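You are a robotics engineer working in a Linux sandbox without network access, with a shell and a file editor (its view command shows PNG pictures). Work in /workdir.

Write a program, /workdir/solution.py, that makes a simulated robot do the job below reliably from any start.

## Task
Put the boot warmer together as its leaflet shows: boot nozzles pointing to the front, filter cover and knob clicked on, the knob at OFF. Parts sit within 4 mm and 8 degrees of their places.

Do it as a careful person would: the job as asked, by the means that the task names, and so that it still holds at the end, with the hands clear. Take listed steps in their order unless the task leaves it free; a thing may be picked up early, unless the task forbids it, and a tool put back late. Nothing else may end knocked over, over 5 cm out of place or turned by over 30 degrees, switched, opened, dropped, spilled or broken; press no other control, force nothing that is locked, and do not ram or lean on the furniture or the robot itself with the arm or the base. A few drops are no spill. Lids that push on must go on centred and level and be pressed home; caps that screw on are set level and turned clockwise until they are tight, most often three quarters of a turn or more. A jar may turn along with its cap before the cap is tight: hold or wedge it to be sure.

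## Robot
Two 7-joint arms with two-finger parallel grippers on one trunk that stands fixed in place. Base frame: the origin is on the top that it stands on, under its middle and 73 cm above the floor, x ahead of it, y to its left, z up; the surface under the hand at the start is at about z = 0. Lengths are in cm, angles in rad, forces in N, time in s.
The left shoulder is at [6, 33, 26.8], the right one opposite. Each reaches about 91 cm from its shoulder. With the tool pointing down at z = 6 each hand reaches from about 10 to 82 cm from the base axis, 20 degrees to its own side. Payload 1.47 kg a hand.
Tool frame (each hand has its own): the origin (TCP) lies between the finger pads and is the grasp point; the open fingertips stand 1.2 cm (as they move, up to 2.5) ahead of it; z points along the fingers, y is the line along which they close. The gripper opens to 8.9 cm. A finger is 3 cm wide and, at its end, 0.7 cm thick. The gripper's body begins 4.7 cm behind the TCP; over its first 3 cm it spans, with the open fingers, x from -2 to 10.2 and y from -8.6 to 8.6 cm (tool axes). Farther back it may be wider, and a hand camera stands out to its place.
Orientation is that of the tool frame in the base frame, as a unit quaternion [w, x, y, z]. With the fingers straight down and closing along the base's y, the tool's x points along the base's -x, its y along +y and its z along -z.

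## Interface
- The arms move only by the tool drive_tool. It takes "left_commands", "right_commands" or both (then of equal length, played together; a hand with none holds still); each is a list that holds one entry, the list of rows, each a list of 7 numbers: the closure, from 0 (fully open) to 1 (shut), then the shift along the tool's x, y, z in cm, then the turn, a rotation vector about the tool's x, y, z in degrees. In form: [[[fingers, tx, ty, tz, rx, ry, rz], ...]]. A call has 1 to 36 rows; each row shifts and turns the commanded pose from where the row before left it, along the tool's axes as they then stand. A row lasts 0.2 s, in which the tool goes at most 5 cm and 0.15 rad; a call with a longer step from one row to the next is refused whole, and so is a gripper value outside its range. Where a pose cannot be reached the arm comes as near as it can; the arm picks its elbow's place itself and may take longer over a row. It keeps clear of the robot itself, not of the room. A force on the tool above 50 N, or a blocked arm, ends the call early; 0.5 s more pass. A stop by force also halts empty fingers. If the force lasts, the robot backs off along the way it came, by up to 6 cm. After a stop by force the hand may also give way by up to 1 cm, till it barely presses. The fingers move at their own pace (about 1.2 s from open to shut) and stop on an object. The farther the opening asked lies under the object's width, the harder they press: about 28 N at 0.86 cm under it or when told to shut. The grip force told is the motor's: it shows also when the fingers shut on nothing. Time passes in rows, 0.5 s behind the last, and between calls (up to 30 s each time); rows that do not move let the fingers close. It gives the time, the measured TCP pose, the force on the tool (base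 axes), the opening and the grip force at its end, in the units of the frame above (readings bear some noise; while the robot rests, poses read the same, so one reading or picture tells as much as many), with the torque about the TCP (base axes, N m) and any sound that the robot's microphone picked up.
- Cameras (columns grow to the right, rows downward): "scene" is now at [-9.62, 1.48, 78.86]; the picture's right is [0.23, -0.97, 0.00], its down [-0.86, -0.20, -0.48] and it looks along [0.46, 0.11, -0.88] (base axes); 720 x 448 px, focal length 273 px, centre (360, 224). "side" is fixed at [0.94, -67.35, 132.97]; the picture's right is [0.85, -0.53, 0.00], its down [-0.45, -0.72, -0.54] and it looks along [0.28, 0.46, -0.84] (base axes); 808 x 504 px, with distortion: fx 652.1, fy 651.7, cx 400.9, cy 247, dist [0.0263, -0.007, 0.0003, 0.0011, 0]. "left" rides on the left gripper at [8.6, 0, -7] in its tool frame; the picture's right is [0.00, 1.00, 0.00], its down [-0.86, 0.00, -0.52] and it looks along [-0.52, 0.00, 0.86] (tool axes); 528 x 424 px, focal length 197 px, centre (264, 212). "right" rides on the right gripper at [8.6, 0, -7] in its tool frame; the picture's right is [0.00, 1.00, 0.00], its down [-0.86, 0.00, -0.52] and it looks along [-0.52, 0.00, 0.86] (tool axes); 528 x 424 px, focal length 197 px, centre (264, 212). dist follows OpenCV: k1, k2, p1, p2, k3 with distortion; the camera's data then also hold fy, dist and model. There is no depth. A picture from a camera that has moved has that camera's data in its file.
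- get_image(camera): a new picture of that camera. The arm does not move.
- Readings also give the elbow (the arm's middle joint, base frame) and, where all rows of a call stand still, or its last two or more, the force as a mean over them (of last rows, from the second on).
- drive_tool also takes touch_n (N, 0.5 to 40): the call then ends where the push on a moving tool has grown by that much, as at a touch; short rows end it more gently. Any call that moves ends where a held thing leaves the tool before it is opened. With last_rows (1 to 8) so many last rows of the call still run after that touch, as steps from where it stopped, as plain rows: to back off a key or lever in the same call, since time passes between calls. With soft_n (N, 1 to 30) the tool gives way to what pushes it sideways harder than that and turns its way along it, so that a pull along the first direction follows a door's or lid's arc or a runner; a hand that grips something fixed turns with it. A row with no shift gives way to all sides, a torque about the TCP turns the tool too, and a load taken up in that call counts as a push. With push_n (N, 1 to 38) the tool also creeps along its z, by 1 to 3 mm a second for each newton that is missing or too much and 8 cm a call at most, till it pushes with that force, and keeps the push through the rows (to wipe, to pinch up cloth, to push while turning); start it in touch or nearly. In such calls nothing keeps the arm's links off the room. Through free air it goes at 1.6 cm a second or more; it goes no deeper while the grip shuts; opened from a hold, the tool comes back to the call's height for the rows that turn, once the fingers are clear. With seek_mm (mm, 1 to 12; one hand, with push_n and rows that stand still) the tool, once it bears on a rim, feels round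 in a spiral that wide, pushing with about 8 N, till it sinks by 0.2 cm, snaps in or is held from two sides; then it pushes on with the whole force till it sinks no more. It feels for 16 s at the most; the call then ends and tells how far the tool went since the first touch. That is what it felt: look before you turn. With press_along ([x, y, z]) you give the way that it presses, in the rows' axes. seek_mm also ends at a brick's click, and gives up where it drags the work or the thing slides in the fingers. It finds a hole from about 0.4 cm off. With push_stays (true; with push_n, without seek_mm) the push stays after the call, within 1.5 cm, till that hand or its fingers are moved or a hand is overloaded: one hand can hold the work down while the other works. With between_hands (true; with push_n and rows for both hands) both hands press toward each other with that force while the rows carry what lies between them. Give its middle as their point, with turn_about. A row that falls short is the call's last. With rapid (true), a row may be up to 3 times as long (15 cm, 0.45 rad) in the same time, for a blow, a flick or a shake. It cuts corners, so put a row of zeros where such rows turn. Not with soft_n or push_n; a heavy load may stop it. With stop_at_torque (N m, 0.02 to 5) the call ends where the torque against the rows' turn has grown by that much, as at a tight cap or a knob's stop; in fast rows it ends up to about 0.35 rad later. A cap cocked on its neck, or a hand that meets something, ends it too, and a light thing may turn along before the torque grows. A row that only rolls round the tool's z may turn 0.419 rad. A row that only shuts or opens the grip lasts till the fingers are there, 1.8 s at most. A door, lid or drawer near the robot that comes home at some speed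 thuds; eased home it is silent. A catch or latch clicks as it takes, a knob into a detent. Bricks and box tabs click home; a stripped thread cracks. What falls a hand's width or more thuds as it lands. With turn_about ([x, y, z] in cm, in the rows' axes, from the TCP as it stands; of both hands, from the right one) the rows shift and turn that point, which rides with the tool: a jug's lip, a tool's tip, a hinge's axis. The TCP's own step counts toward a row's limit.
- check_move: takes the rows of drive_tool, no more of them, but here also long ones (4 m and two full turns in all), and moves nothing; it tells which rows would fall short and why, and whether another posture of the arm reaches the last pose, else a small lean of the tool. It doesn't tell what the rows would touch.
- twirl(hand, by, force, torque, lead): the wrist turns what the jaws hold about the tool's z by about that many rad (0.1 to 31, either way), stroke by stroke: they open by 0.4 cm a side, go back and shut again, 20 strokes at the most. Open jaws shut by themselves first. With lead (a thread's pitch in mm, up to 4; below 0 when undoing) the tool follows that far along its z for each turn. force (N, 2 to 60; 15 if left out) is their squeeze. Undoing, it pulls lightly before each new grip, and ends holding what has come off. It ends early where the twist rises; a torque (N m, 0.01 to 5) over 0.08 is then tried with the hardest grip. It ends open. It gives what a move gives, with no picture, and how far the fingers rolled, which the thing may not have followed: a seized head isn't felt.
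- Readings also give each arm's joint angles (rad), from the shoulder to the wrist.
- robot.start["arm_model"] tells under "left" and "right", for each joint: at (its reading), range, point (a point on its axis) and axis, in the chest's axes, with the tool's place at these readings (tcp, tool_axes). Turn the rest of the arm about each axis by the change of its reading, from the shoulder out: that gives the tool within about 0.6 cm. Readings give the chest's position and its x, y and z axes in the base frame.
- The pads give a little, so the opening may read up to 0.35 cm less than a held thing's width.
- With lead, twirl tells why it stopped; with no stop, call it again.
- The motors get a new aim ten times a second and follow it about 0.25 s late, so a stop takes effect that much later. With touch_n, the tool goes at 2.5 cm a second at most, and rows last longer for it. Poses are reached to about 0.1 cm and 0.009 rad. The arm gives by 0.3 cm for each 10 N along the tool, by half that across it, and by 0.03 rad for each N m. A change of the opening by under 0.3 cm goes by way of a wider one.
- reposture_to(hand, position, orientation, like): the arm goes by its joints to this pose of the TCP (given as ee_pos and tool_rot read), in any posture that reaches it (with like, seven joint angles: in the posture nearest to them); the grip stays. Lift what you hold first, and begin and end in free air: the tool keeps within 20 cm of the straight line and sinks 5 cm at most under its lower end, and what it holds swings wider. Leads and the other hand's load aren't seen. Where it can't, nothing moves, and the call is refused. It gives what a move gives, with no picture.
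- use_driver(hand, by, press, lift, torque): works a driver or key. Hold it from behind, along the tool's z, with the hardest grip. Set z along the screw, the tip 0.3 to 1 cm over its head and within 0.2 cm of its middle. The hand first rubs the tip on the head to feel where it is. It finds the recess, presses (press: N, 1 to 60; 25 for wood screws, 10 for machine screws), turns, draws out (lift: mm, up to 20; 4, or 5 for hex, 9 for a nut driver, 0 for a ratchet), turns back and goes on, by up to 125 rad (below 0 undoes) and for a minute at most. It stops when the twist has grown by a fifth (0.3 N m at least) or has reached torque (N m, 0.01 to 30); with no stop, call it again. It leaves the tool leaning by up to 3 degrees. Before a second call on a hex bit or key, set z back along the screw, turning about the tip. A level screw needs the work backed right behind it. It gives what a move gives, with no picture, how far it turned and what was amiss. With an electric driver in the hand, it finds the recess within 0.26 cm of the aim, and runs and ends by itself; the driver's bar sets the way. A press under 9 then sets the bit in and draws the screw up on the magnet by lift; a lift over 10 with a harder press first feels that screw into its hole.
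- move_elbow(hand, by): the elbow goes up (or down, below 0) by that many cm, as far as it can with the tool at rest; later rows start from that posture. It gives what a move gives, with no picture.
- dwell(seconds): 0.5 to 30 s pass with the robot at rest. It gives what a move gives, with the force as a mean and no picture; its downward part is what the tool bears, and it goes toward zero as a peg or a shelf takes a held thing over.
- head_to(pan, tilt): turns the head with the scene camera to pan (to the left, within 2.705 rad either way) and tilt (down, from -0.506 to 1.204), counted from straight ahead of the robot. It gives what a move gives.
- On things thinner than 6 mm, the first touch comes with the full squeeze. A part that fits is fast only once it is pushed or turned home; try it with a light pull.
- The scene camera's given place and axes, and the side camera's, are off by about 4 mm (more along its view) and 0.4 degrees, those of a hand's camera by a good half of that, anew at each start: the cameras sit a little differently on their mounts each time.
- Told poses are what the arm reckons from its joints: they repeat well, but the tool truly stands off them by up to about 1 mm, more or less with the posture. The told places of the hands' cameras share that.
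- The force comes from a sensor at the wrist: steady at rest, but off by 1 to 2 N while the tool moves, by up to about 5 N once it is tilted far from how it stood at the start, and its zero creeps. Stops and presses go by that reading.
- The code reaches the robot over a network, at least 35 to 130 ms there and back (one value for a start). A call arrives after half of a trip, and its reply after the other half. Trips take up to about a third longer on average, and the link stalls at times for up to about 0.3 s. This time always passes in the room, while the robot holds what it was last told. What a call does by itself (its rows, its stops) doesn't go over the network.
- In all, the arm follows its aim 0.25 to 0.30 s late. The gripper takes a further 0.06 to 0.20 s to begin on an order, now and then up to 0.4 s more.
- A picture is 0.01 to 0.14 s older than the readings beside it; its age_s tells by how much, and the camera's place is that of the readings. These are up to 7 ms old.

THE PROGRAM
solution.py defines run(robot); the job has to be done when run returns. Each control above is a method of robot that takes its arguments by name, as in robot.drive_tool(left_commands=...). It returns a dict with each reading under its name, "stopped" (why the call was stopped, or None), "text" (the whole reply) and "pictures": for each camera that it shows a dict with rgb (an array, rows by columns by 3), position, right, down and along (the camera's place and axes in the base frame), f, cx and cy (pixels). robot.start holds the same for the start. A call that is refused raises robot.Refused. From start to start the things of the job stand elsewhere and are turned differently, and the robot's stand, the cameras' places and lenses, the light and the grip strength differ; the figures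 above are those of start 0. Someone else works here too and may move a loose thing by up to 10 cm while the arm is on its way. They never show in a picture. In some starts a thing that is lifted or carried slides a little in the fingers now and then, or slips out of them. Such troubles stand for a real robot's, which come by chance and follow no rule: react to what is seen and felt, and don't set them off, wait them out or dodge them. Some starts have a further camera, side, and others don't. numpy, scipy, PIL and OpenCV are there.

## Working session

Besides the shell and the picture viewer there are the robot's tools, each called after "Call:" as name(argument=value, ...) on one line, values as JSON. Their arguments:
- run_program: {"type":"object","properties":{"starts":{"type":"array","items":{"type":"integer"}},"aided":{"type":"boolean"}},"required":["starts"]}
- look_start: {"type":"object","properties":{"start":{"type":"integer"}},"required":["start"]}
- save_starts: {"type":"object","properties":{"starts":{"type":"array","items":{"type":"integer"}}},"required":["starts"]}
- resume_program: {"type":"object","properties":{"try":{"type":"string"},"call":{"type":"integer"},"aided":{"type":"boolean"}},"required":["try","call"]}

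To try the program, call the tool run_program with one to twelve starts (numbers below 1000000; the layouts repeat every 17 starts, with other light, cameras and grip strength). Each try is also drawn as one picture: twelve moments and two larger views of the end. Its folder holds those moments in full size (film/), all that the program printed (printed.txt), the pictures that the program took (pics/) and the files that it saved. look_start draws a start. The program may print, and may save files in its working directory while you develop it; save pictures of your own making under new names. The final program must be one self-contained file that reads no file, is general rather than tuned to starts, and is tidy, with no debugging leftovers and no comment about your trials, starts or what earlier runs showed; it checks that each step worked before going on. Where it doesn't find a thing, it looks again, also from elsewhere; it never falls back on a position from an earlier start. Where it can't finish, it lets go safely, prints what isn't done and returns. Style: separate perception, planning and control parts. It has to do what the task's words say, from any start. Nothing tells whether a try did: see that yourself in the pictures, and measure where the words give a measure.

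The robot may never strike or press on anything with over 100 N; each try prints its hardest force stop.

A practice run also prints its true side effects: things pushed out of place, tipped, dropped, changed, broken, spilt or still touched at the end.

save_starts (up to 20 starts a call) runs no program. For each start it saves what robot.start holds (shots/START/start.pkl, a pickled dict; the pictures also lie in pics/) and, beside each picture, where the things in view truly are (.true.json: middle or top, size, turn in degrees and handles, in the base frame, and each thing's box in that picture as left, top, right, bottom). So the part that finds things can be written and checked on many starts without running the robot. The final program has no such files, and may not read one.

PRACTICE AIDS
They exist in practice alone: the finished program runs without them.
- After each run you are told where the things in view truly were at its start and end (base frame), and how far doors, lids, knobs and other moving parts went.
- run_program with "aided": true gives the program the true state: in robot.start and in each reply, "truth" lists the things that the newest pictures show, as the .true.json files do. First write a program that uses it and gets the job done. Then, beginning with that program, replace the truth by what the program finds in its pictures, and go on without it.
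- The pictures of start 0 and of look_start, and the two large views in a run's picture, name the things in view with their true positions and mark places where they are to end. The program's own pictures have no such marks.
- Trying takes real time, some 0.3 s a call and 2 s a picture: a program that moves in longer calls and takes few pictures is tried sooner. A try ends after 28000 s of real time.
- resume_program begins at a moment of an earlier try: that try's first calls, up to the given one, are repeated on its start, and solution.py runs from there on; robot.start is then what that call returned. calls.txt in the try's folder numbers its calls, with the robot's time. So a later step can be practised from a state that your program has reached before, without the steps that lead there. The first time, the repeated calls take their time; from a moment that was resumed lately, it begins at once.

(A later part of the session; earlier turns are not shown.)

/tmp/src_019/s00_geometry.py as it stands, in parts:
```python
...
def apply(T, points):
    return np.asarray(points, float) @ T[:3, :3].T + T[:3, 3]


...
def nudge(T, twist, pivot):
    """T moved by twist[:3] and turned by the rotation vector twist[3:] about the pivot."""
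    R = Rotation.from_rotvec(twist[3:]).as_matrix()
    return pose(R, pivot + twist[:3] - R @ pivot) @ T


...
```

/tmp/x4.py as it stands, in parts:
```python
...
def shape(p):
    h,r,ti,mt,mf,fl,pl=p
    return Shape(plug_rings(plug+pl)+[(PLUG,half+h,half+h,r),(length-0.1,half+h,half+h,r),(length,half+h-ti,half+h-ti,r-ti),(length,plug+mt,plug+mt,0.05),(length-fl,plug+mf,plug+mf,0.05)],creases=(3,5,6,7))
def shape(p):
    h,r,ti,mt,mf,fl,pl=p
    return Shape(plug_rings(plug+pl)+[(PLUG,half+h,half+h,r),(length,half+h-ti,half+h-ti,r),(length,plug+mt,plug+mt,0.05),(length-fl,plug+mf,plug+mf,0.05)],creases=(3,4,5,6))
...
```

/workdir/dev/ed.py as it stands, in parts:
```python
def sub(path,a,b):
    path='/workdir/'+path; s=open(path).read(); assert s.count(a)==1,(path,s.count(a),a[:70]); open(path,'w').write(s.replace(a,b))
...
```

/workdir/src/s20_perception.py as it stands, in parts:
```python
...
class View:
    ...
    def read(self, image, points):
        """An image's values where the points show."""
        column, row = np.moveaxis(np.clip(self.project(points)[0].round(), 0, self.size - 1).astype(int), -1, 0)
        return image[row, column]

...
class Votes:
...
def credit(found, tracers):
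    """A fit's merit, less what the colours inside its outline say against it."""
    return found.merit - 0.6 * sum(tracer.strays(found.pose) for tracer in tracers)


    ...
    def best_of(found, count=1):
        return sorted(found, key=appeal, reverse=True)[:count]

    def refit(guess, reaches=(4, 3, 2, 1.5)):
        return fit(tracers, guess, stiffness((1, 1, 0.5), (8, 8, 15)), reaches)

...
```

```bash
cd /workdir; wc -l src/*.py; cat build.sh; cat src/s20_perception.py
```

```text
   258 src/s00_geometry.py
   257 src/s10_models.py
   100 src/s15_arm.py
   809 src/s20_perception.py
   516 src/s30_planning.py
   159 src/s40_control.py
   525 src/s50_task.py
  2624 total
#!/bin/bash
cd /workdir
if [ "$1" = final ]; then cat src/s*.py > solution.py; else cat src/s*.py dev/debug.py > solution.py; fi
python -m py_compile solution.py && rm -rf __pycache__; wc -l solution.py


# ======================================================================================
# Perception: colours, outlines, and the search for things in the hand cameras' pictures
# ======================================================================================

# Colours against the table's: the ranges of tint, warmth and brightness (all logarithms), and how they fade out.
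PALETTE = {
    "table": ((-0.03, 0.005, 0.012), (-0.025, 0.015, 0.02), (-1.5, 0.3, 0.2)),
    "wood": ((0.085, 0.17, 0.03), (0.22, 0.46, 0.045), (-1.6, 0.3, 0.2)),
    "dark": ((0.045, 0.07, 0.016), (-0.07, 0.06, 0.04), (-4.0, -0.65, 0.1)),
    "grey": ((0.045, 0.08, 0.016), (-0.07, 0.08, 0.04), (-4.0, 0.12, 0.12)),
    "white": ((0.04, 0.1, 0.025), (0.0, 0.1, 0.04), (0.1, 0.9, 0.1)),
    "teal": ((-1.6, -0.35, 0.09), (0.0, 0.25, 0.08), (-3.5, -0.3, 0.2)),
    "orange": ((0.38, 0.7, 0.06), (0.35, 1.1, 0.12), (-2.5, 0.1, 0.2)),
}
PART_COLOURS = ("grey", "white", "teal", "orange")


def shades(rgb):
    """Tint, warmth and brightness."""
    red, green, blue = np.moveaxis(np.log(rgb + 4.0), -1, 0)
    return np.stack([red - green + 0.4 * (blue - green), green - blue, (red + green + blue) / 3], -1)


@dataclass(eq=False)
class Camera:
    """What has been learnt about a hand's camera: how it sits on its mount, and how the table looks to it."""
    correction: np.ndarray = field(default_factory=pose)
    table: np.ndarray = None


class View:
    """A picture from a hand's camera. The robot's boxes say what of the robot was in the way."""

    def __init__(self, picture, camera, tool, robot):
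        axes = np.array([picture["right"], picture["down"], picture["along"]]).T
        self.told = pose(Rotation.from_matrix(axes).as_matrix(), picture["position"])
        self.camera, self.tool, self.robot = camera, tool, robot
        self.rgb, self.focal = picture["rgb"], picture["f"]
        self.centre = np.array([picture["cx"], picture["cy"]]) - 0.5
        self.size = np.array(self.rgb.shape[1::-1])

    @property
    def pose(self):
        return self.told @ self.camera.correction

    @property
    def eye(self):
        return self.pose[:3, 3]

    def project(self, points):
        """Pixels and depths."""
        local = apply(inverse(self.pose), points)
        return local[..., :2] / np.maximum(local[..., 2:], 0.1) * self.focal + self.centre, local[..., 2]

    def frames(self, pixels, depth):
        return (depth > 1) & ((pixels > 3) & (pixels < self.size - 4)).all(-1)

    def sees(self, points, blockers=Boxes()):
        seen = self.frames(*self.project(points))
        seen[seen] = ~(self.robot + blockers).hide(self.eye, points[seen])
        return seen

    def read(self, image, points):
        """An image's values where the points show."""
        column, row = np.moveaxis(np.clip(self.project(points)[0].round(), 0, self.size - 1).astype(int), -1, 0)
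        return image[row, column]

    def smooth(self, sigma):
        return cv2.GaussianBlur(self.rgb.astype(np.float32), (0, 0), sigma)

    @cached_property
    def sharp(self):
        return self.smooth(0.6)

    @cached_property
    def likenesses(self):
        """How well each pixel matches each colour, from 0 to 255."""
        image = self.smooth(0.9)
        channels = cv2.split(shades(image) - self.camera.table.astype(np.float32))
        grain, images = (1.0 / (image[..., 1] + 4)) ** 2, {}
        for name, ranges in PALETTE.items():
            off = sum((values - np.clip(values, low, high)) ** 2 / (fade ** 2 + grain)
                      for values, (low, high, fade) in zip(channels, ranges))
            images[name] = (255 * np.exp(-off / 2)).astype(np.uint8)
        return images

    @cached_property
    def shares(self):
        """How likely each pixel is to show each colour rather than another, from 0 to 255."""
        names = ("table", "wood", *PART_COLOURS)
        total = sum(self.likeness(name) for name in names) + 0.02
        return {name: (self.likenesses[name] / total).astype(np.uint8) for name in names}

    def likeness(self, colour):
        return self.likenesses[colour] * np.float32(1 / 255)

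    def share(self, *colours):
        return sum(self.shares[name] * np.float32(1 / 255) for name in colours)


def ground_grid(x_range, y_range, step, z=0.0):
    x, y = np.meshgrid(np.arange(*x_range, step), np.arange(*y_range, step), indexing="ij")
    return np.stack([x, y, np.full(x.shape, float(z))], -1)


def learn_table_colour(camera, views):
    """Takes the table's colour from the ground right before the robot."""
    points = ground_grid((9, 21), (-40, 40), 0.7).reshape(-1, 3)
    samples = np.concatenate([shades(view.read(view.smooth(1.5), points[view.sees(points, COLUMNS + MAST)]))
                              for view in views if view.camera is camera])
    middle = np.median(samples, 0)
    for width in (0.06, 0.03, 0.02):
        plain = samples[np.linalg.norm(samples[:, :2] - middle[:2], axis=1) < width]
        middle = np.median(plain, 0)
    camera.table = np.r_[middle[:2], np.percentile(plain[:, 2], 60)]


def mosaic(views, points, image_of, blockers=Boxes()):
    """The mean of some image over the views that see each point, and how many do."""
    flat = points.reshape(-1, 3)
    total, count = np.zeros(len(flat)), np.zeros(len(flat))
    for view in views:
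        seen = view.sees(flat, blockers)
        total[seen] += view.read(image_of(view), flat[seen])
        count += seen
    return (total / np.maximum(count, 1)).reshape(points.shape[:-1]), count.reshape(points.shape[:-1])


# ---- Outlines ----------------------------------------------------------------------

RIM, CREASE, MARK = range(3)
SURE = 0.33  # a fit of this quality is taken for the thing itself
FAIR = 0.26  # this will do for a thing that is expected there
LIKELY = 0.2  # and this for one that has just been seen there


def outline(shape, T, view, blockers):
    """The visible points on a shape's lines, with their pixels, outward normals and type of line."""
    eye = apply(inverse(T), view.eye)
    facing = np.einsum("ekj,ej->ek", shape.edge_normals, eye - shape.edges[:, 0]) > 0
    rim = facing[:, 0] != facing[:, 1]
    drawn = rim | (shape.is_crease & facing[:, 0])
    marked = np.einsum("ij,ij->i", shape.mark_normals, unit(eye - shape.marks[:, 0])) > 0.25
    lines = np.concatenate([np.where(facing[:, 0, None, None], shape.edges, shape.edges[:, ::-1])[drawn],
                            shape.marks[marked]])
    types = np.r_[np.where(rim[drawn], RIM, CREASE), np.full(marked.sum(), MARK)]
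    ends, depth = view.project(apply(T, lines))
    run = ends[:, 1] - ends[:, 0]
    length = np.linalg.norm(run, axis=1)
    counts = np.where((length > 1.5) & (depth.max(1) > 1), np.clip(length / 3, 1, 80), 0).astype(int)
    line = np.repeat(np.arange(len(lines)), counts)
    along = (np.arange(len(line)) - np.repeat(np.cumsum(counts) - counts, counts) + 0.5) / counts[line]
    points = lines[line, 0] + along[:, None] * (lines[line, 1] - lines[line, 0])
    keep = view.sees(apply(T, points), blockers) & ~shape.hides(eye, points)
    line, points = line[keep], apply(T, points[keep])
    pixels = view.project(points)[0]
    tangents = unit(view.project(points + 0.1 * unit(lines[line, 1] - lines[line, 0]) @ T[:3, :3].T)[0] - pixels)
    return points, pixels, tangents @ np.array([[0, 1], [-1, 0]]), types[line]


def sample(image, pixels):
    return cv2.remap(image, pixels.astype(np.float32), None, cv2.INTER_LINEAR, borderMode=cv2.BORDER_REPLICATE)


class Tracer:
    """Looks for a shape's lines in one view."""

    def __init__(self, shape, view, blockers, colour=None):
        self.shape, self.view, self.blockers, self.colour = shape, view, blockers, colour

    def measure(self, T, reach):
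        """For each point on the lines: the pixels to the nearest edge, its trust, and how a twist changes that."""
        points, pixels, normals, types = outline(self.shape, T, self.view, self.blockers)
        if not len(points):
            return np.zeros(0), np.zeros(0), np.zeros((0, 6))
        steps = np.arange(-reach - 1, reach + 1.01, 0.5)
        across = pixels[:, None] + steps[:, None] * normals[:, None]
        tangents = normals[:, None, ::-1] * [1, -1]
        before, on, after = (sample(self.view.sharp, across + k * tangents) for k in (-1.2, 0, 1.2))
        profile = (before + on + after) / 3
        slope = profile[:, 2:] - profile[:, :-2]
        strength = np.where((types == MARK)[:, None], np.maximum(slope.sum(2), 0) / 1.7, np.linalg.norm(slope, axis=2))
        skew = np.linalg.norm(after - before, axis=2)[:, 1:-1] / 2.4
        trust = strength ** 2 / (strength ** 2 + 4 * skew ** 2 + (2 + 0.03 * profile[:, 1:-1].mean(2)) ** 2)
        appeal = np.sqrt(strength) * trust * np.exp(-0.5 * (steps[1:-1] / reach) ** 2)
        if self.colour:
            mask = self.view.shares[self.colour]
            inside, outside = (sample(mask, across[:, 1:-1] + k * normals[:, None]) / 255 for k in (-1.5, 1.5))
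            appeal *= np.where((types == RIM)[:, None], 0.35 + np.maximum(inside - outside, -0.25), 1)
        peak = (strength[:, 1:-1] >= strength[:, :-2]) & (strength[:, 1:-1] > strength[:, 2:])
        row, best = np.arange(len(points)), np.where(peak, appeal[:, 1:-1], -1).argmax(1) + 1
        low, top, high = (strength[row, best + k] for k in (-1, 0, 1))
        offsets = steps[best + 1] + np.clip(0.25 * (low - high) / np.minimum(low - 2 * top + high, -1e-6), -0.5, 0.5)
        depth = self.view.project(points)[1]
        lean = -((pixels - self.view.centre) * normals).sum(1)
        pull = np.c_[normals * self.view.focal, lean] / depth[:, None] @ self.view.pose[:3, :3].T
        levers = points - apply(T, self.shape.middle)
        return offsets, trust[row, best] * peak.any(1), np.c_[pull, np.cross(levers, pull)]

    def _zoom(self, T):
        """Near the camera, the same error of the model spans more pixels."""
        return np.clip(24 / np.linalg.norm(apply(T, self.shape.middle) - self.view.eye), 1, 2)

    def equations(self, T, reach):
        reach *= self._zoom(T)
        offsets, trust, J = self.measure(T, reach)
        weights = trust / (1 + (offsets / (0.35 * reach)) ** 2) ** 2
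        return (J.T * weights) @ J, J.T @ (weights * offsets)

    def support(self, T):
        """How many of the line's points lie on an edge, and how many there are."""
        zoom = self._zoom(T)
        offsets, trust, _ = self.measure(T, 1.5 * zoom)
        return (trust * np.exp(-0.5 * (offsets / (0.6 * zoom)) ** 2)).sum(), len(offsets)

    def strays(self, T):
        """How many points of the outline have something else than the shape's colour just inside."""
        _, pixels, normals, types = outline(self.shape, T, self.view, self.blockers)
        inside = (pixels - 2.5 * normals)[types == RIM]
        colours = ("grey", "white") if self.colour in ("grey", "white") else (self.colour,)
        return (1 - sample(self.view.share(*colours), inside[:, None])).sum() if len(inside) else 0


def stiffness(shifts, degrees, axes=np.eye(3)):
    """How firmly a pose is believed, given its spreads along and about three axes."""
    frame = np.kron(np.eye(2), axes)
    return frame @ np.diag(np.r_[np.broadcast_to(shifts, 3), np.radians(np.broadcast_to(degrees, 3))] ** -2.0) @ frame.T


@dataclass(eq=False)
class Fit:
    pose: np.ndarray
    hits: float
    points: int
    doubt: float = 0.0

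    @property
    def quality(self):
        return self.hits / (self.points + 10)

    @property
    def merit(self):
        return self.hits - 0.3 * self.points - self.doubt


def fit(tracers, guess, belief, reaches=(5, 4, 3, 2, 1.5, 1.5), believed=None):
    """The pose near a guess at which a shape's lines lie on the pictures' edges."""
    T, middle = guess, tracers[0].shape.middle
    believed = guess if believed is None else believed
    for reach in reaches:
        A, b = (sum(terms) for terms in zip(*(tracer.equations(T, reach) for tracer in tracers)))
        twist = np.linalg.solve(A + belief, b + belief @ twist_between(T, believed, middle))
        T = nudge(T, twist, apply(T, middle))
    return Fit(T, *np.sum([tracer.support(T) for tracer in tracers], 0))


def calibrate(camera, views, base):
    """Sets how a camera sits on its mount so that its views agree on the base. Gives the base's fit."""
    camera.correction = pose()
    tracers = [Tracer(BASE, view, Boxes(), "grey") for view in views]
    sightings = {}
    for tracer in tracers:
        found = max((fit([tracer], base @ shift(x, y), stiffness((1, 1, 0.3), (0.3, 0.3, 2)))
                     for x, y in itertools.product((-0.7, 0, 0.7), repeat=2)), key=lambda found: found.merit)
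        if found.quality > 1.5 * SURE:
            sightings[tracer] = inverse(tracer.view.pose) @ found.pose
    if len(sightings) < 3:
        return Fit(base, 0, 0)
    for _ in range(4):
        base = adjust(camera, sightings, base)
    return Fit(base, *np.sum([tracer.support(base) for tracer in sightings], 0))


def adjust(camera, sightings, base):
    """Moves the base and the camera together, so that the base comes to lie where each view by itself has it."""
    pivot, level = apply(base, BASE.middle), shift(*base[:2, 3], BOARD_TOP) @ turn(Z, heading(base[:3, 0]))
    A = block_diag(stiffness((5, 5, 0.03), (0.05, 0.05, 10)), stiffness(0.1, 0.12))
    b = A @ np.r_[twist_between(base, level, BASE.middle), twist_between(camera.correction, pose())]
    for tracer, sighting in sightings.items():
        R, seen = tracer.view.pose[:3, :3], tracer.view.pose @ sighting
        M = np.c_[np.eye(6), -np.kron(np.eye(2), R)]
        M[:3, 9:] = -np.cross(R.T, pivot - tracer.view.eye).T
        A_view, b_view = tracer.equations(seen, 1.5)
        A, b = A + M.T @ A_view @ M, b + M.T @ (b_view + A_view @ twist_between(base, seen, BASE.middle))
    of_base, of_camera = np.linalg.solve(A, b).reshape(2, 6)
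    camera.correction = camera.correction @ nudge(pose(), of_camera, np.zeros(3))
    return nudge(base, of_base, pivot)


# ---- The base, the board and the room ------------------------------------------------

def match_rectangle(evidence, grid, half_x, half_y):
    """Where an upright rectangle is best filled by the evidence, with little of it around."""
    step = grid[1, 0, 0] - grid[0, 0, 0]
    reach = np.hypot(half_x, half_y) + 4
    around = ground_grid((-reach // step * step, reach + step), (-reach // step * step, reach + step), step)
    best = (-np.inf, None)
    for yaw in range(-90, 90, 3):
        beyond = (np.abs(apply(turn(Z, -yaw), around)[..., :2]) - (half_x, half_y)).max(2)
< truncated lines 315-540 >
...], axis=1) < 2.5
            T = shift(*positions[p]) @ attitudes[a]
            if kind.boxes.clearance(T[None], solids, 1)[0] > -1.0:
                chosen.append((fills[a, p], T))
                tries[near] += 1
            else:
                near = np.linalg.norm(positions - positions[p], axis=1) < 1.3
            fills[np.ix_(np.einsum("asij,ij->as", alike, alike[a, 0]).max(1) > 2.85, near)] = -1
            fills[:, tries >= 3] = -1
        return chosen


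def headings_of(kind, rest):
    """A way of resting at each heading, leaving out those that look alike."""
    attitudes, step = [], 5 if kind.boxes.halves.max() > 6 else 10
    for yaw in range(0, 360, step):
        T = turn(Z, yaw) @ rest
        alike = (T @ np.array(kind.symmetries))[:, :3, :3]
        if not any(np.einsum("sij,ij->s", alike, known[:3, :3]).max() > 2.995 for known in attitudes):
            attitudes.append(T)
    return attitudes


def leanings_of(kind):
    """Ways of resting with one side propped up, the middle over the origin."""
    leanings = []
    for rest, axis, angle in itertools.product(kind.rests, (X, Y), (-40, -20, 20, 40)):
        T = turn(axis, angle) @ rest
        x, y, _ = apply(T, kind.shape.middle)
        leanings.append(shift(-x, -y, -apply(T, kind.shape.vertices)[:, 2].min()) @ T)
    return leanings


def tracers_for(kind, T, views, blockers, count=6):
    """Tracers in the views that show a part best."""
    points = apply(T, kind.skin[::7])
    blockers = blockers.near(points.mean(0), 40)
    worth = [view.sees(points, blockers).mean() / np.linalg.norm(view.eye - points.mean(0)) for view in views]
    return [Tracer(kind.shape, views[k], blockers, kind.colour)
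            for k in np.argsort(worth)[::-1][:count] if worth[k] > 0]


def settled(kind, T, scene):
    """The pose next to T in which a part rests flat on the ground."""
    downs = np.array([-(rest @ S)[2, :3] for rest in kind.rests for S in kind.symmetries])
    T = aligned(T, downs[(downs @ T[2, :3]).argmin()], -Z, kind.shape.middle)
    ground = scene.height(apply(T, kind.mass_centre)[None])[0]
    return shift(z=ground - apply(T, kind.shape.vertices)[:, 2].min()) @ T


def fit_loose(kind, guess, views, scene, without=None, reaches=(3, 2, 1.5)):
    """A loose part's fit. It is taken to rest flat unless the pictures speak clearly against that."""
    tracers = tracers_for(kind, guess, views, scene.solids(without).grown(-0.1))
    if not tracers:
        return Fit(guess, 0, 0)
    free = fit(tracers, guess, stiffness((1, 1, 0.5), (8, 8, 15)), reaches + (1.5,))
    flat = fit(tracers, settled(kind, free.pose, scene), stiffness((1, 1, 0.02), (0.2, 0.2, 15)), (3, 2, 1.5))
    skin = apply(free.pose, kind.skin)
    ground = scene.height(skin)
    sunk = (skin[:, 2] - np.minimum(ground, BOARD_TOP)).min() < -0.4
    uneven = np.ptp(ground) or ground.max() > BOARD_TOP
    free.doubt = free.points if sunk else 10 if uneven else 0.15 * flat.points + 15
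    return max(flat, free, key=lambda found: found.merit)


def credit(found, tracers):
    """A fit's merit, less what the colours inside its outline say against it."""
    return found.merit - 0.6 * sum(tracer.strays(found.pose) for tracer in tracers)


def small_changes(kind):
    """Shifts along a part's axes and rolls about its length, of the sizes by which outlines can mislead."""
    changes = [shift(*d * axis) for axis in np.eye(3) for d in (-1.3, -0.6, 0.6, 1.3)]
    changes += [shift(*d * kind.long_axis) for d in (-2.2, 2.2)] + [turn(kind.long_axis, a) for a in (-30, -14, 14, 30)]
    return [shift(*kind.shape.middle) @ change @ shift(*-kind.shape.middle) for change in changes]


def ways_round(kind, T, scene):
    """The other ways in which a part may lie where T has it: as its body lies there, or flat on the ground."""
    others = [T @ S for S in kind.lookalikes]
    others += [settled(kind, other, scene) for other in [*others, aligned(T, Z, Z, kind.shape.middle)]]
    return distinct(kind, [T, *others], 1.0, 30)[1:]


def polish(kind, T, views, scene, without=None):
    """The best fit around a pose, with the part that way round or any other. The poorer it is, the wider the search."""
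    tracers = tracers_for(kind, T, views, scene.solids(without).grown(-0.1), 4)
    if not tracers:
        return Fit(T, 0, 0)
    middle, fits = kind.shape.middle, []

    @cache
    def appeal(found):
        return credit(found, tracers) + 0.08 * found.points * (found.pose[2, 2] > 0.9)

    def best_of(found, count=1):
        return sorted(found, key=appeal, reverse=True)[:count]

    def refit(guess, reaches=(4, 3, 2, 1.5)):
        return fit(tracers, guess, stiffness((1, 1, 0.5), (8, 8, 15)), reaches)

    def climb(found):
        for _ in range(3):
            last, (found,) = found, best_of([found] + [refit(found.pose @ C) for C in small_changes(kind)])
            if appeal(found) - appeal(last) < 0.03 * found.points:
                break
        return found

    fits = [climb(refit(T))]
    for _ in range(3):
        own, = best_of(fits)
        ways = ways_round(kind, own.pose, scene)
        plain = own.quality > 0.55 and own.pose[2, 2] > 0.9
        rivals = [rival for rival in best_of(map(refit, ways), 3) if not plain or rival.quality > 0.7 * own.quality]
        if VARIANT&1 and credit(own, tracers) < 0.12 * own.points:
            twists = np.random.default_rng(len(fits)).normal(0, (1, 1, 0.5, 0.1, 0.1, 0.1), (60, 6))
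            scattered = (nudge(way, twist, apply(way, middle)) for way, twist in zip(itertools.cycle([own.pose, *ways]), twists))
            rivals += best_of((refit(guess, (8, 5, 3, 2, 1.5) if VARIANT&2 else (4,3,2,1.5)) for guess in scattered), 2)
        if VARIANT&4 and credit(own, tracers) < 0.12 * own.points:
            rivals += best_of((refit(guess, (14, 10, 7, 5, 3, 2, 1.5)) for guess in [own.pose, *ways]), 2)
        fits += map(climb, rivals)
        if appeal(best_of(fits)[0]) - appeal(own) < 0.03 * own.points:
            break
    guesses = distinct(kind, [T] + [found.pose for found in best_of(fits, 3)], 0.15, 3)
    best, = best_of(fit_loose(kind, guess, views, scene, without) for guess in guesses)
    return oriented(kind, best, T, views, scene.solids(without))


def distinct(kind, poses, least_distance, least_angle):
    """Some poses of a part, without those that are much the same as an earlier one."""
    kept = []
    for T in poses:
        apart = (separation(kind.nearest_twin(T, known), known, kind.shape.middle) for known in kept)
        if all(distance > least_distance or angle > least_angle for distance, angle in apart):
            kept.append(T)
    return kept


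def other_way_round(kind, T, views, blockers):
    """The pose of a part that the views show to be another way round than T, or None.

    One view is readily believed, as it only leads to a closer look.
    """
    tracers = [Tracer(kind.shape, view, blockers.near(T[:3, 3], 30), kind.colour) for view in views]
    own, *others = (fit(tracers, T @ S, stiffness(0.5, 5), (5, 3, 2, 1.5, 1.5)) for S in [pose(), *kind.lookalikes])
    best = max(others, key=lambda found: credit(found, tracers))
    margin = (0.02 if len(views) == 1 else 0.09) * (own.points + 30)
    return best.pose if best.quality > SURE and credit(best, tracers) > credit(own, tracers) + margin else None


def redness(points, views, blockers):
    """How much redder than the others each of a grid's points looks, the nearest views counting most."""
    total, weight = np.zeros(points.shape[:2]), np.full(points.shape[:2], 1e-12)
    for view in views:
        seen = view.sees(points.reshape(-1, 3), blockers).reshape(total.shape)
        if seen.mean() > 0.5:
            red, green, _ = np.moveaxis(np.log(sample(view.sharp, view.project(points)[0]) + 4), -1, 0)
            worth = seen / np.linalg.norm(view.eye - points[0, 0]) ** 3
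            total, weight = total + worth * (red - green - np.median((red - green)[seen])), weight + worth
    return total / weight


def pointer_of(T, views, blockers):
    """The angle about the knob's axis at which the red bar on its top points, or None."""
    views = [view for view in views if unit(view.eye - T[:3, 3]) @ T[:3, 2] > 0.3]
    strip = ground_grid((0.4, 1.21), (-0.4, 0.41), 0.05, 1.95)
    spokes = np.array([apply(T @ turn(Z, angle), strip[:, 8]) for angle in range(0, 360, 3)])
    profile = ndimage.gaussian_filter1d(redness(spokes, views, blockers).mean(1), 2, mode="wrap")
    if profile.max() < 0.04:
        return None
    rough = 3.0 * profile.argmax()
    red = redness(apply(T @ turn(Z, rough), strip), views, blockers)
    red = np.maximum(red - 0.35 * red.max(1).mean(), 0) + 1e-9
    ridge, weight = (red * strip[..., 1]).sum(1) / red.sum(1), red.sum(1) / red.sum(1).mean()
    line = np.c_[np.ones(len(ridge)), strip[:, 0, 0]]
    through_axis = (min(np.linalg.norm(view.eye - T[:3, 3]) for view in views) / 40) ** 2
    _, slope = np.linalg.solve((line.T * weight) @ line + np.diag([through_axis, 0]), line.T @ (weight * ridge))
    return rough + np.degrees(np.arctan(slope))


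def oriented(kind, found, reference, views, blockers):
    """Settles what outlines leave open: the knob goes by its pointer, a symmetric part by the reference."""
    T = kind.nearest_twin(found.pose, reference)
    angle = pointer_of(T, views, blockers) if kind is KNOB else None
    return replace(found, pose=T if angle is None else T @ turn(Z, angle))


def find_parts(views, scene, wanted, low, high, thorough=False):
    """Searches a region for the wanted kinds of parts, adds its finds to the scene, and gives what is still wanted.

    A thorough search also takes in the top of the base, and parts that lean on something.
    """
    votes, wanted, candidates = Votes(views, scene, low, high), list(wanted), []
    solids = scene.solids()
    tall = solids[solids.poses[:, 2, 3] > 2.5]
    for kind in dict.fromkeys(wanted):
        positions = votes.positions(kind.colour, scene, 10 if thorough else 2)
        count = 3 * wanted.count(kind) + 6
        guesses = [guess for rest in kind.rests + (leanings_of(kind) if thorough else [])
                   for guess in votes.guesses(kind, headings_of(kind, rest), positions, tall, count)]
        for _, guess in sorted(guesses, key=lambda pair: -pair[0])[:count * (6 if thorough else 3)]:
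            tracers = tracers_for(kind, guess, views, solids.grown(-0.1), 4)
            if tracers:
                candidates.append((kind, fit(tracers, guess, stiffness((1, 1, 0.5), (6, 6, 15)), (4, 3, 2, 1.5))))
    for kind, found in sorted(candidates, key=lambda pair: -pair[1].merit):
        free = kind.boxes.clearance(found.pose[None], boxes_of(scene.loose) + tall, 1)[0] > -0.6
        if kind in wanted and free and found.quality > 0.22:
            found = polish(kind, found.pose, views, scene)
            if found.quality > SURE and votes.fill(kind, found.pose, np.zeros((1, 3)))[0] > 0.05:
                scene.loose.append(Thing(kind, found.pose))
                wanted.remove(kind)
    return wanted


# ---- Keeping track ---------------------------------------------------------------------

def in_sight(thing, views, blockers):
    """Whether some view shows most of a thing, as far as it stands out of what holds it."""
    points = apply(thing.pose, thing.kind.skin[::5])
    points = points[blockers.distance(points) > 0]
    return any(np.linalg.norm(view.eye - thing.middle) < 55 and view.sees(points, blockers).sum() > 0.75 * len(points)
               for view in views)


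def missing_from(views, scene, things):
    """Which of some loose things aren't where the views should show them."""
    return [thing for thing in things if in_sight(thing, views, scene.solids(thing))
            and fit_loose(thing.kind, thing.pose, views, scene, thing).quality < FAIR]


def confirmed(thing, views, scene):
    """A loose thing's pose by some new views, or None if it isn't where it was.

    Views from one side can mislead about depth, so they overrule an inspection only if they speak clearly against it.
    """
    kind = thing.kind
    found = polish(kind, thing.pose, views, scene, thing)
    distance, angle = separation(found.pose, thing.pose, kind.shape.middle)
    change = max(distance / 0.8, angle / (25 if kind is KNOB else 10))
    tracers = tracers_for(kind, thing.pose, views, scene.solids(thing).grown(-0.1))
    if thing.inspected and tracers and (change > 0.4 or found.quality < SURE):
        unmoved = fit(tracers, thing.pose, stiffness(0.03, 0.3), (3, 2, 1.5))
        if unmoved.quality > max(LIKELY, 0.55 * found.quality):
            return unmoved.pose
    return found.pose if found.quality > SURE and change < 1 else None


def fit_held(kind, guess, views, blockers):
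    """A part between the fingers of the first view's hand: it may have slid along the pads, or turned on them."""
    tracers = [Tracer(kind.shape, view, blockers.near(guess[:3, 3], 30), kind.colour) for view in views]
    belief = stiffness((0.5, 0.15, 0.5), (2, 8, 2), views[0].tool[:3, :3])
    pads = views[0].tool @ shift(z=1.5)
    angles = (0, -12, 12) if len(views) == 1 else (0, -7, 7, -15, 15, -25, 25)
    slips = [shift(x, 0, z) @ turn(Y, angle) for x in (0, -0.6, 0.6) for z in (0, -0.6, 0.6, 1.3) for angle in angles]
    fits = [fit(tracers, pads @ slip @ inverse(pads) @ guess, belief, (5, 3, 2, 1.5, 1.5)) for slip in slips]

    def appeal(found):
        distance, angle = separation(found.pose, guess, kind.shape.middle)
        slip = (distance + angle / 12) / len(views) ** 2
        return credit(found, tracers) - found.points * (0.03 * slip + 0.1 * min(slip, 0.6))

    return oriented(kind, max(fits, key=appeal), guess, views, Boxes())


def fit_standing(kind, guess, views, blockers):
    """A part that has been put in its place, or nearly. One view can't tell its height well, several can."""
    tracers = [Tracer(kind.shape, view, blockers, kind.colour) for view in views]
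    heights, play = ((0, 0.5, 1.0), 0.2) if len(views) > 1 else ((0,), 0.03)
    fits = [fit(tracers, shift(z=z) @ guess, stiffness((0.2, 0.2, play), 1.5), (4, 3, 2, 1.5, 1.5)) for z in heights]
    return oriented(kind, max(fits, key=lambda found: found.merit), guess, views, blockers)


def follow_base(views, scene, load=Boxes()):
    """The base where it was last seen, or a little off."""
    blockers = (boxes_of(scene.loose + scene.assembled()) + load).grown(0.15)
    tracers = [Tracer(BASE, view, blockers, "grey") for view in views]
    belief = stiffness((0.3, 0.3, 0.03), (0.05, 0.05, 1.5))
    found = fit(tracers, scene.base, belief)
    if found.quality > 0.55 or found.points < 60:
        return found
    around = [fit(tracers, scene.base @ shift(x, y), belief) for x, y in itertools.product((-0.7, 0, 0.7), repeat=2)]
    best = max(around, key=lambda other: other.merit)
    return best if best.quality > found.quality + 0.1 else found
```

```bash
cd /workdir; cat dev/ed.py; python - <<'EOF'
exec(open('dev/ed.py').read())
sub(P,'''    middle, fits = kind.shape.middle, []

    @cache''','''
    @cache''')
sub(P,'''        if VARIANT&1 and credit(own, tracers) < 0.12 * own.points:
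            twists = np.random.default_rng(len(fits)).normal(0, (1, 1, 0.5, 0.1, 0.1, 0.1), (60, 6))
            scattered = (nudge(way, twist, apply(way, middle)) for way, twist in zip(itertools.cycle([own.pose, *ways]), twists))
            rivals += best_of((refit(guess, (8, 5, 3, 2, 1.5) if VARIANT&2 else (4,3,2,1.5)) for guess in scattered), 2)
        if VARIANT&4 and credit''','''        if credit''')
EOF
grep -n VARIANT src/*.py; awk 'length>120' src/*.py; ./build.sh; cat /tmp/t7.py
```

```text
def sub(path,a,b):
    path='/workdir/'+path; s=open(path).read(); assert s.count(a)==1,(path,s.count(a),a[:70]); open(path,'w').write(s.replace(a,b))
def between_marks(path,start,end,new):
    path='/workdir/'+path; s=open(path).read(); assert s.count(start)==1,(path,s.count(start),start); i=s.index(start); j=s.index(end,i+len(start)) if end else len(s); open(path,'w').write(s[:i]+new+s[j:])
M,A,P,L,C,T='src/s10_models.py','src/s15_arm.py','src/s20_perception.py','src/s30_planning.py','src/s40_control.py','src/s50_task.py'
2713 solution.py
exec(open('/workdir/dev/load.py').read())
def about(c,R): return shift(*c)@R@shift(*-np.array(c))
c=clean('019_start170'); sc=c.scene
th=[t for t in sc.loose if t.kind is NOZZLE and t.middle[1]>0][0]
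S=[c.view(n) for n in list(c.files)[:20]]
for name,V in (('survey',S),('281',[c.view(281,gap=6.6)]),('281,283',[c.view(281,gap=6.6),c.view(283,gap=6.6)])):
    f=polish(NOZZLE,th.pose,V,sc,th); print(name,describe(NOZZLE,f.pose),round(f.quality,2))
v=c.view(291,gap=4.6); g=v.tool@inverse(shift(-0.5,0,4.7+fingertip(4.6)-0.6)@DOWN)
for g in (g, v.tool@inverse(shift(-0.5,0,4.7+fingertip(4.6)-0.6)@turn(Z,180)@DOWN)):
    f=fit_held(NOZZLE,g,[v],BASE_BOXES.at(sc.base)); o=other_way_round(NOZZLE,f.pose,[v],BASE_BOXES.at(sc.base)); print('held',describe(NOZZLE,f.pose),round(f.quality,2),o is not None and describe(NOZZLE,o))
c=clean('019_start186'); sc=c.scene
th=[t for t in sc.loose if t.kind is TROUGH][0]
for name,V in (('survey',[c.view(n) for n in list(c.files)[:20]]),('insp',[c.view(n) for n in (135,137,139)]),('pick1',[c.view(143,gap=4.4)]),('pick',[c.view(n,gap=4.4) for n in (143,145)])):
    f=polish(TROUGH,th.pose,V,sc,th); print(name,describe(TROUGH,f.pose),round(f.quality,2))
c=clean('019_start171'); sc=c.scene; sc.loose=[]
K=GLOVE_TUBE
g=shift(60,28,1.5)@turn(Y,90)@shift(z=-4.8)
V=[c.view(n,gap=5) for n in (354,356,359)]
t=polish(K,g,V,sc); print('true',describe(K,t.pose),round(t.quality,2))
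for d in (-2.2,-1.1,0,1.1):
  w=fit_loose(K,t.pose@K.lookalikes[0]@shift(z=d),V,sc); 
  for name,V2 in (('insp',V),('366',[c.view(366,gap=5)]),('pick',[c.view(n,gap=5) for n in (366,368)])):
    f=polish(K,w.pose,V2,sc); print(' ',name,round(w.quality,2),describe(K,f.pose),round(f.quality,2))
pl=NAMED['right glove tube']; sc.fitted={p:p.pose for p in PLACES[:12]}
v=c.view(378,gap=3); g=shift(z=HOVER+PLUG)@sc.base@pl.pose; B=sc.assembly(pl)
f=fit_held(K,g,[v],B); o=other_way_round(K,f.pose,[v],B); print('held',describe(K,f.pose),round(f.quality,2),o is not None and describe(K,o))
v=c.view(384,gap=5); f=fit_standing(K,sc.base@pl.pose,[v],B.grown(-0.05)); o=other_way_round(K,f.pose,[v],B.grown(-0.05)); print('standing',describe(K,f.pose),round(f.quality,2),o is not None and describe(K,o))
```

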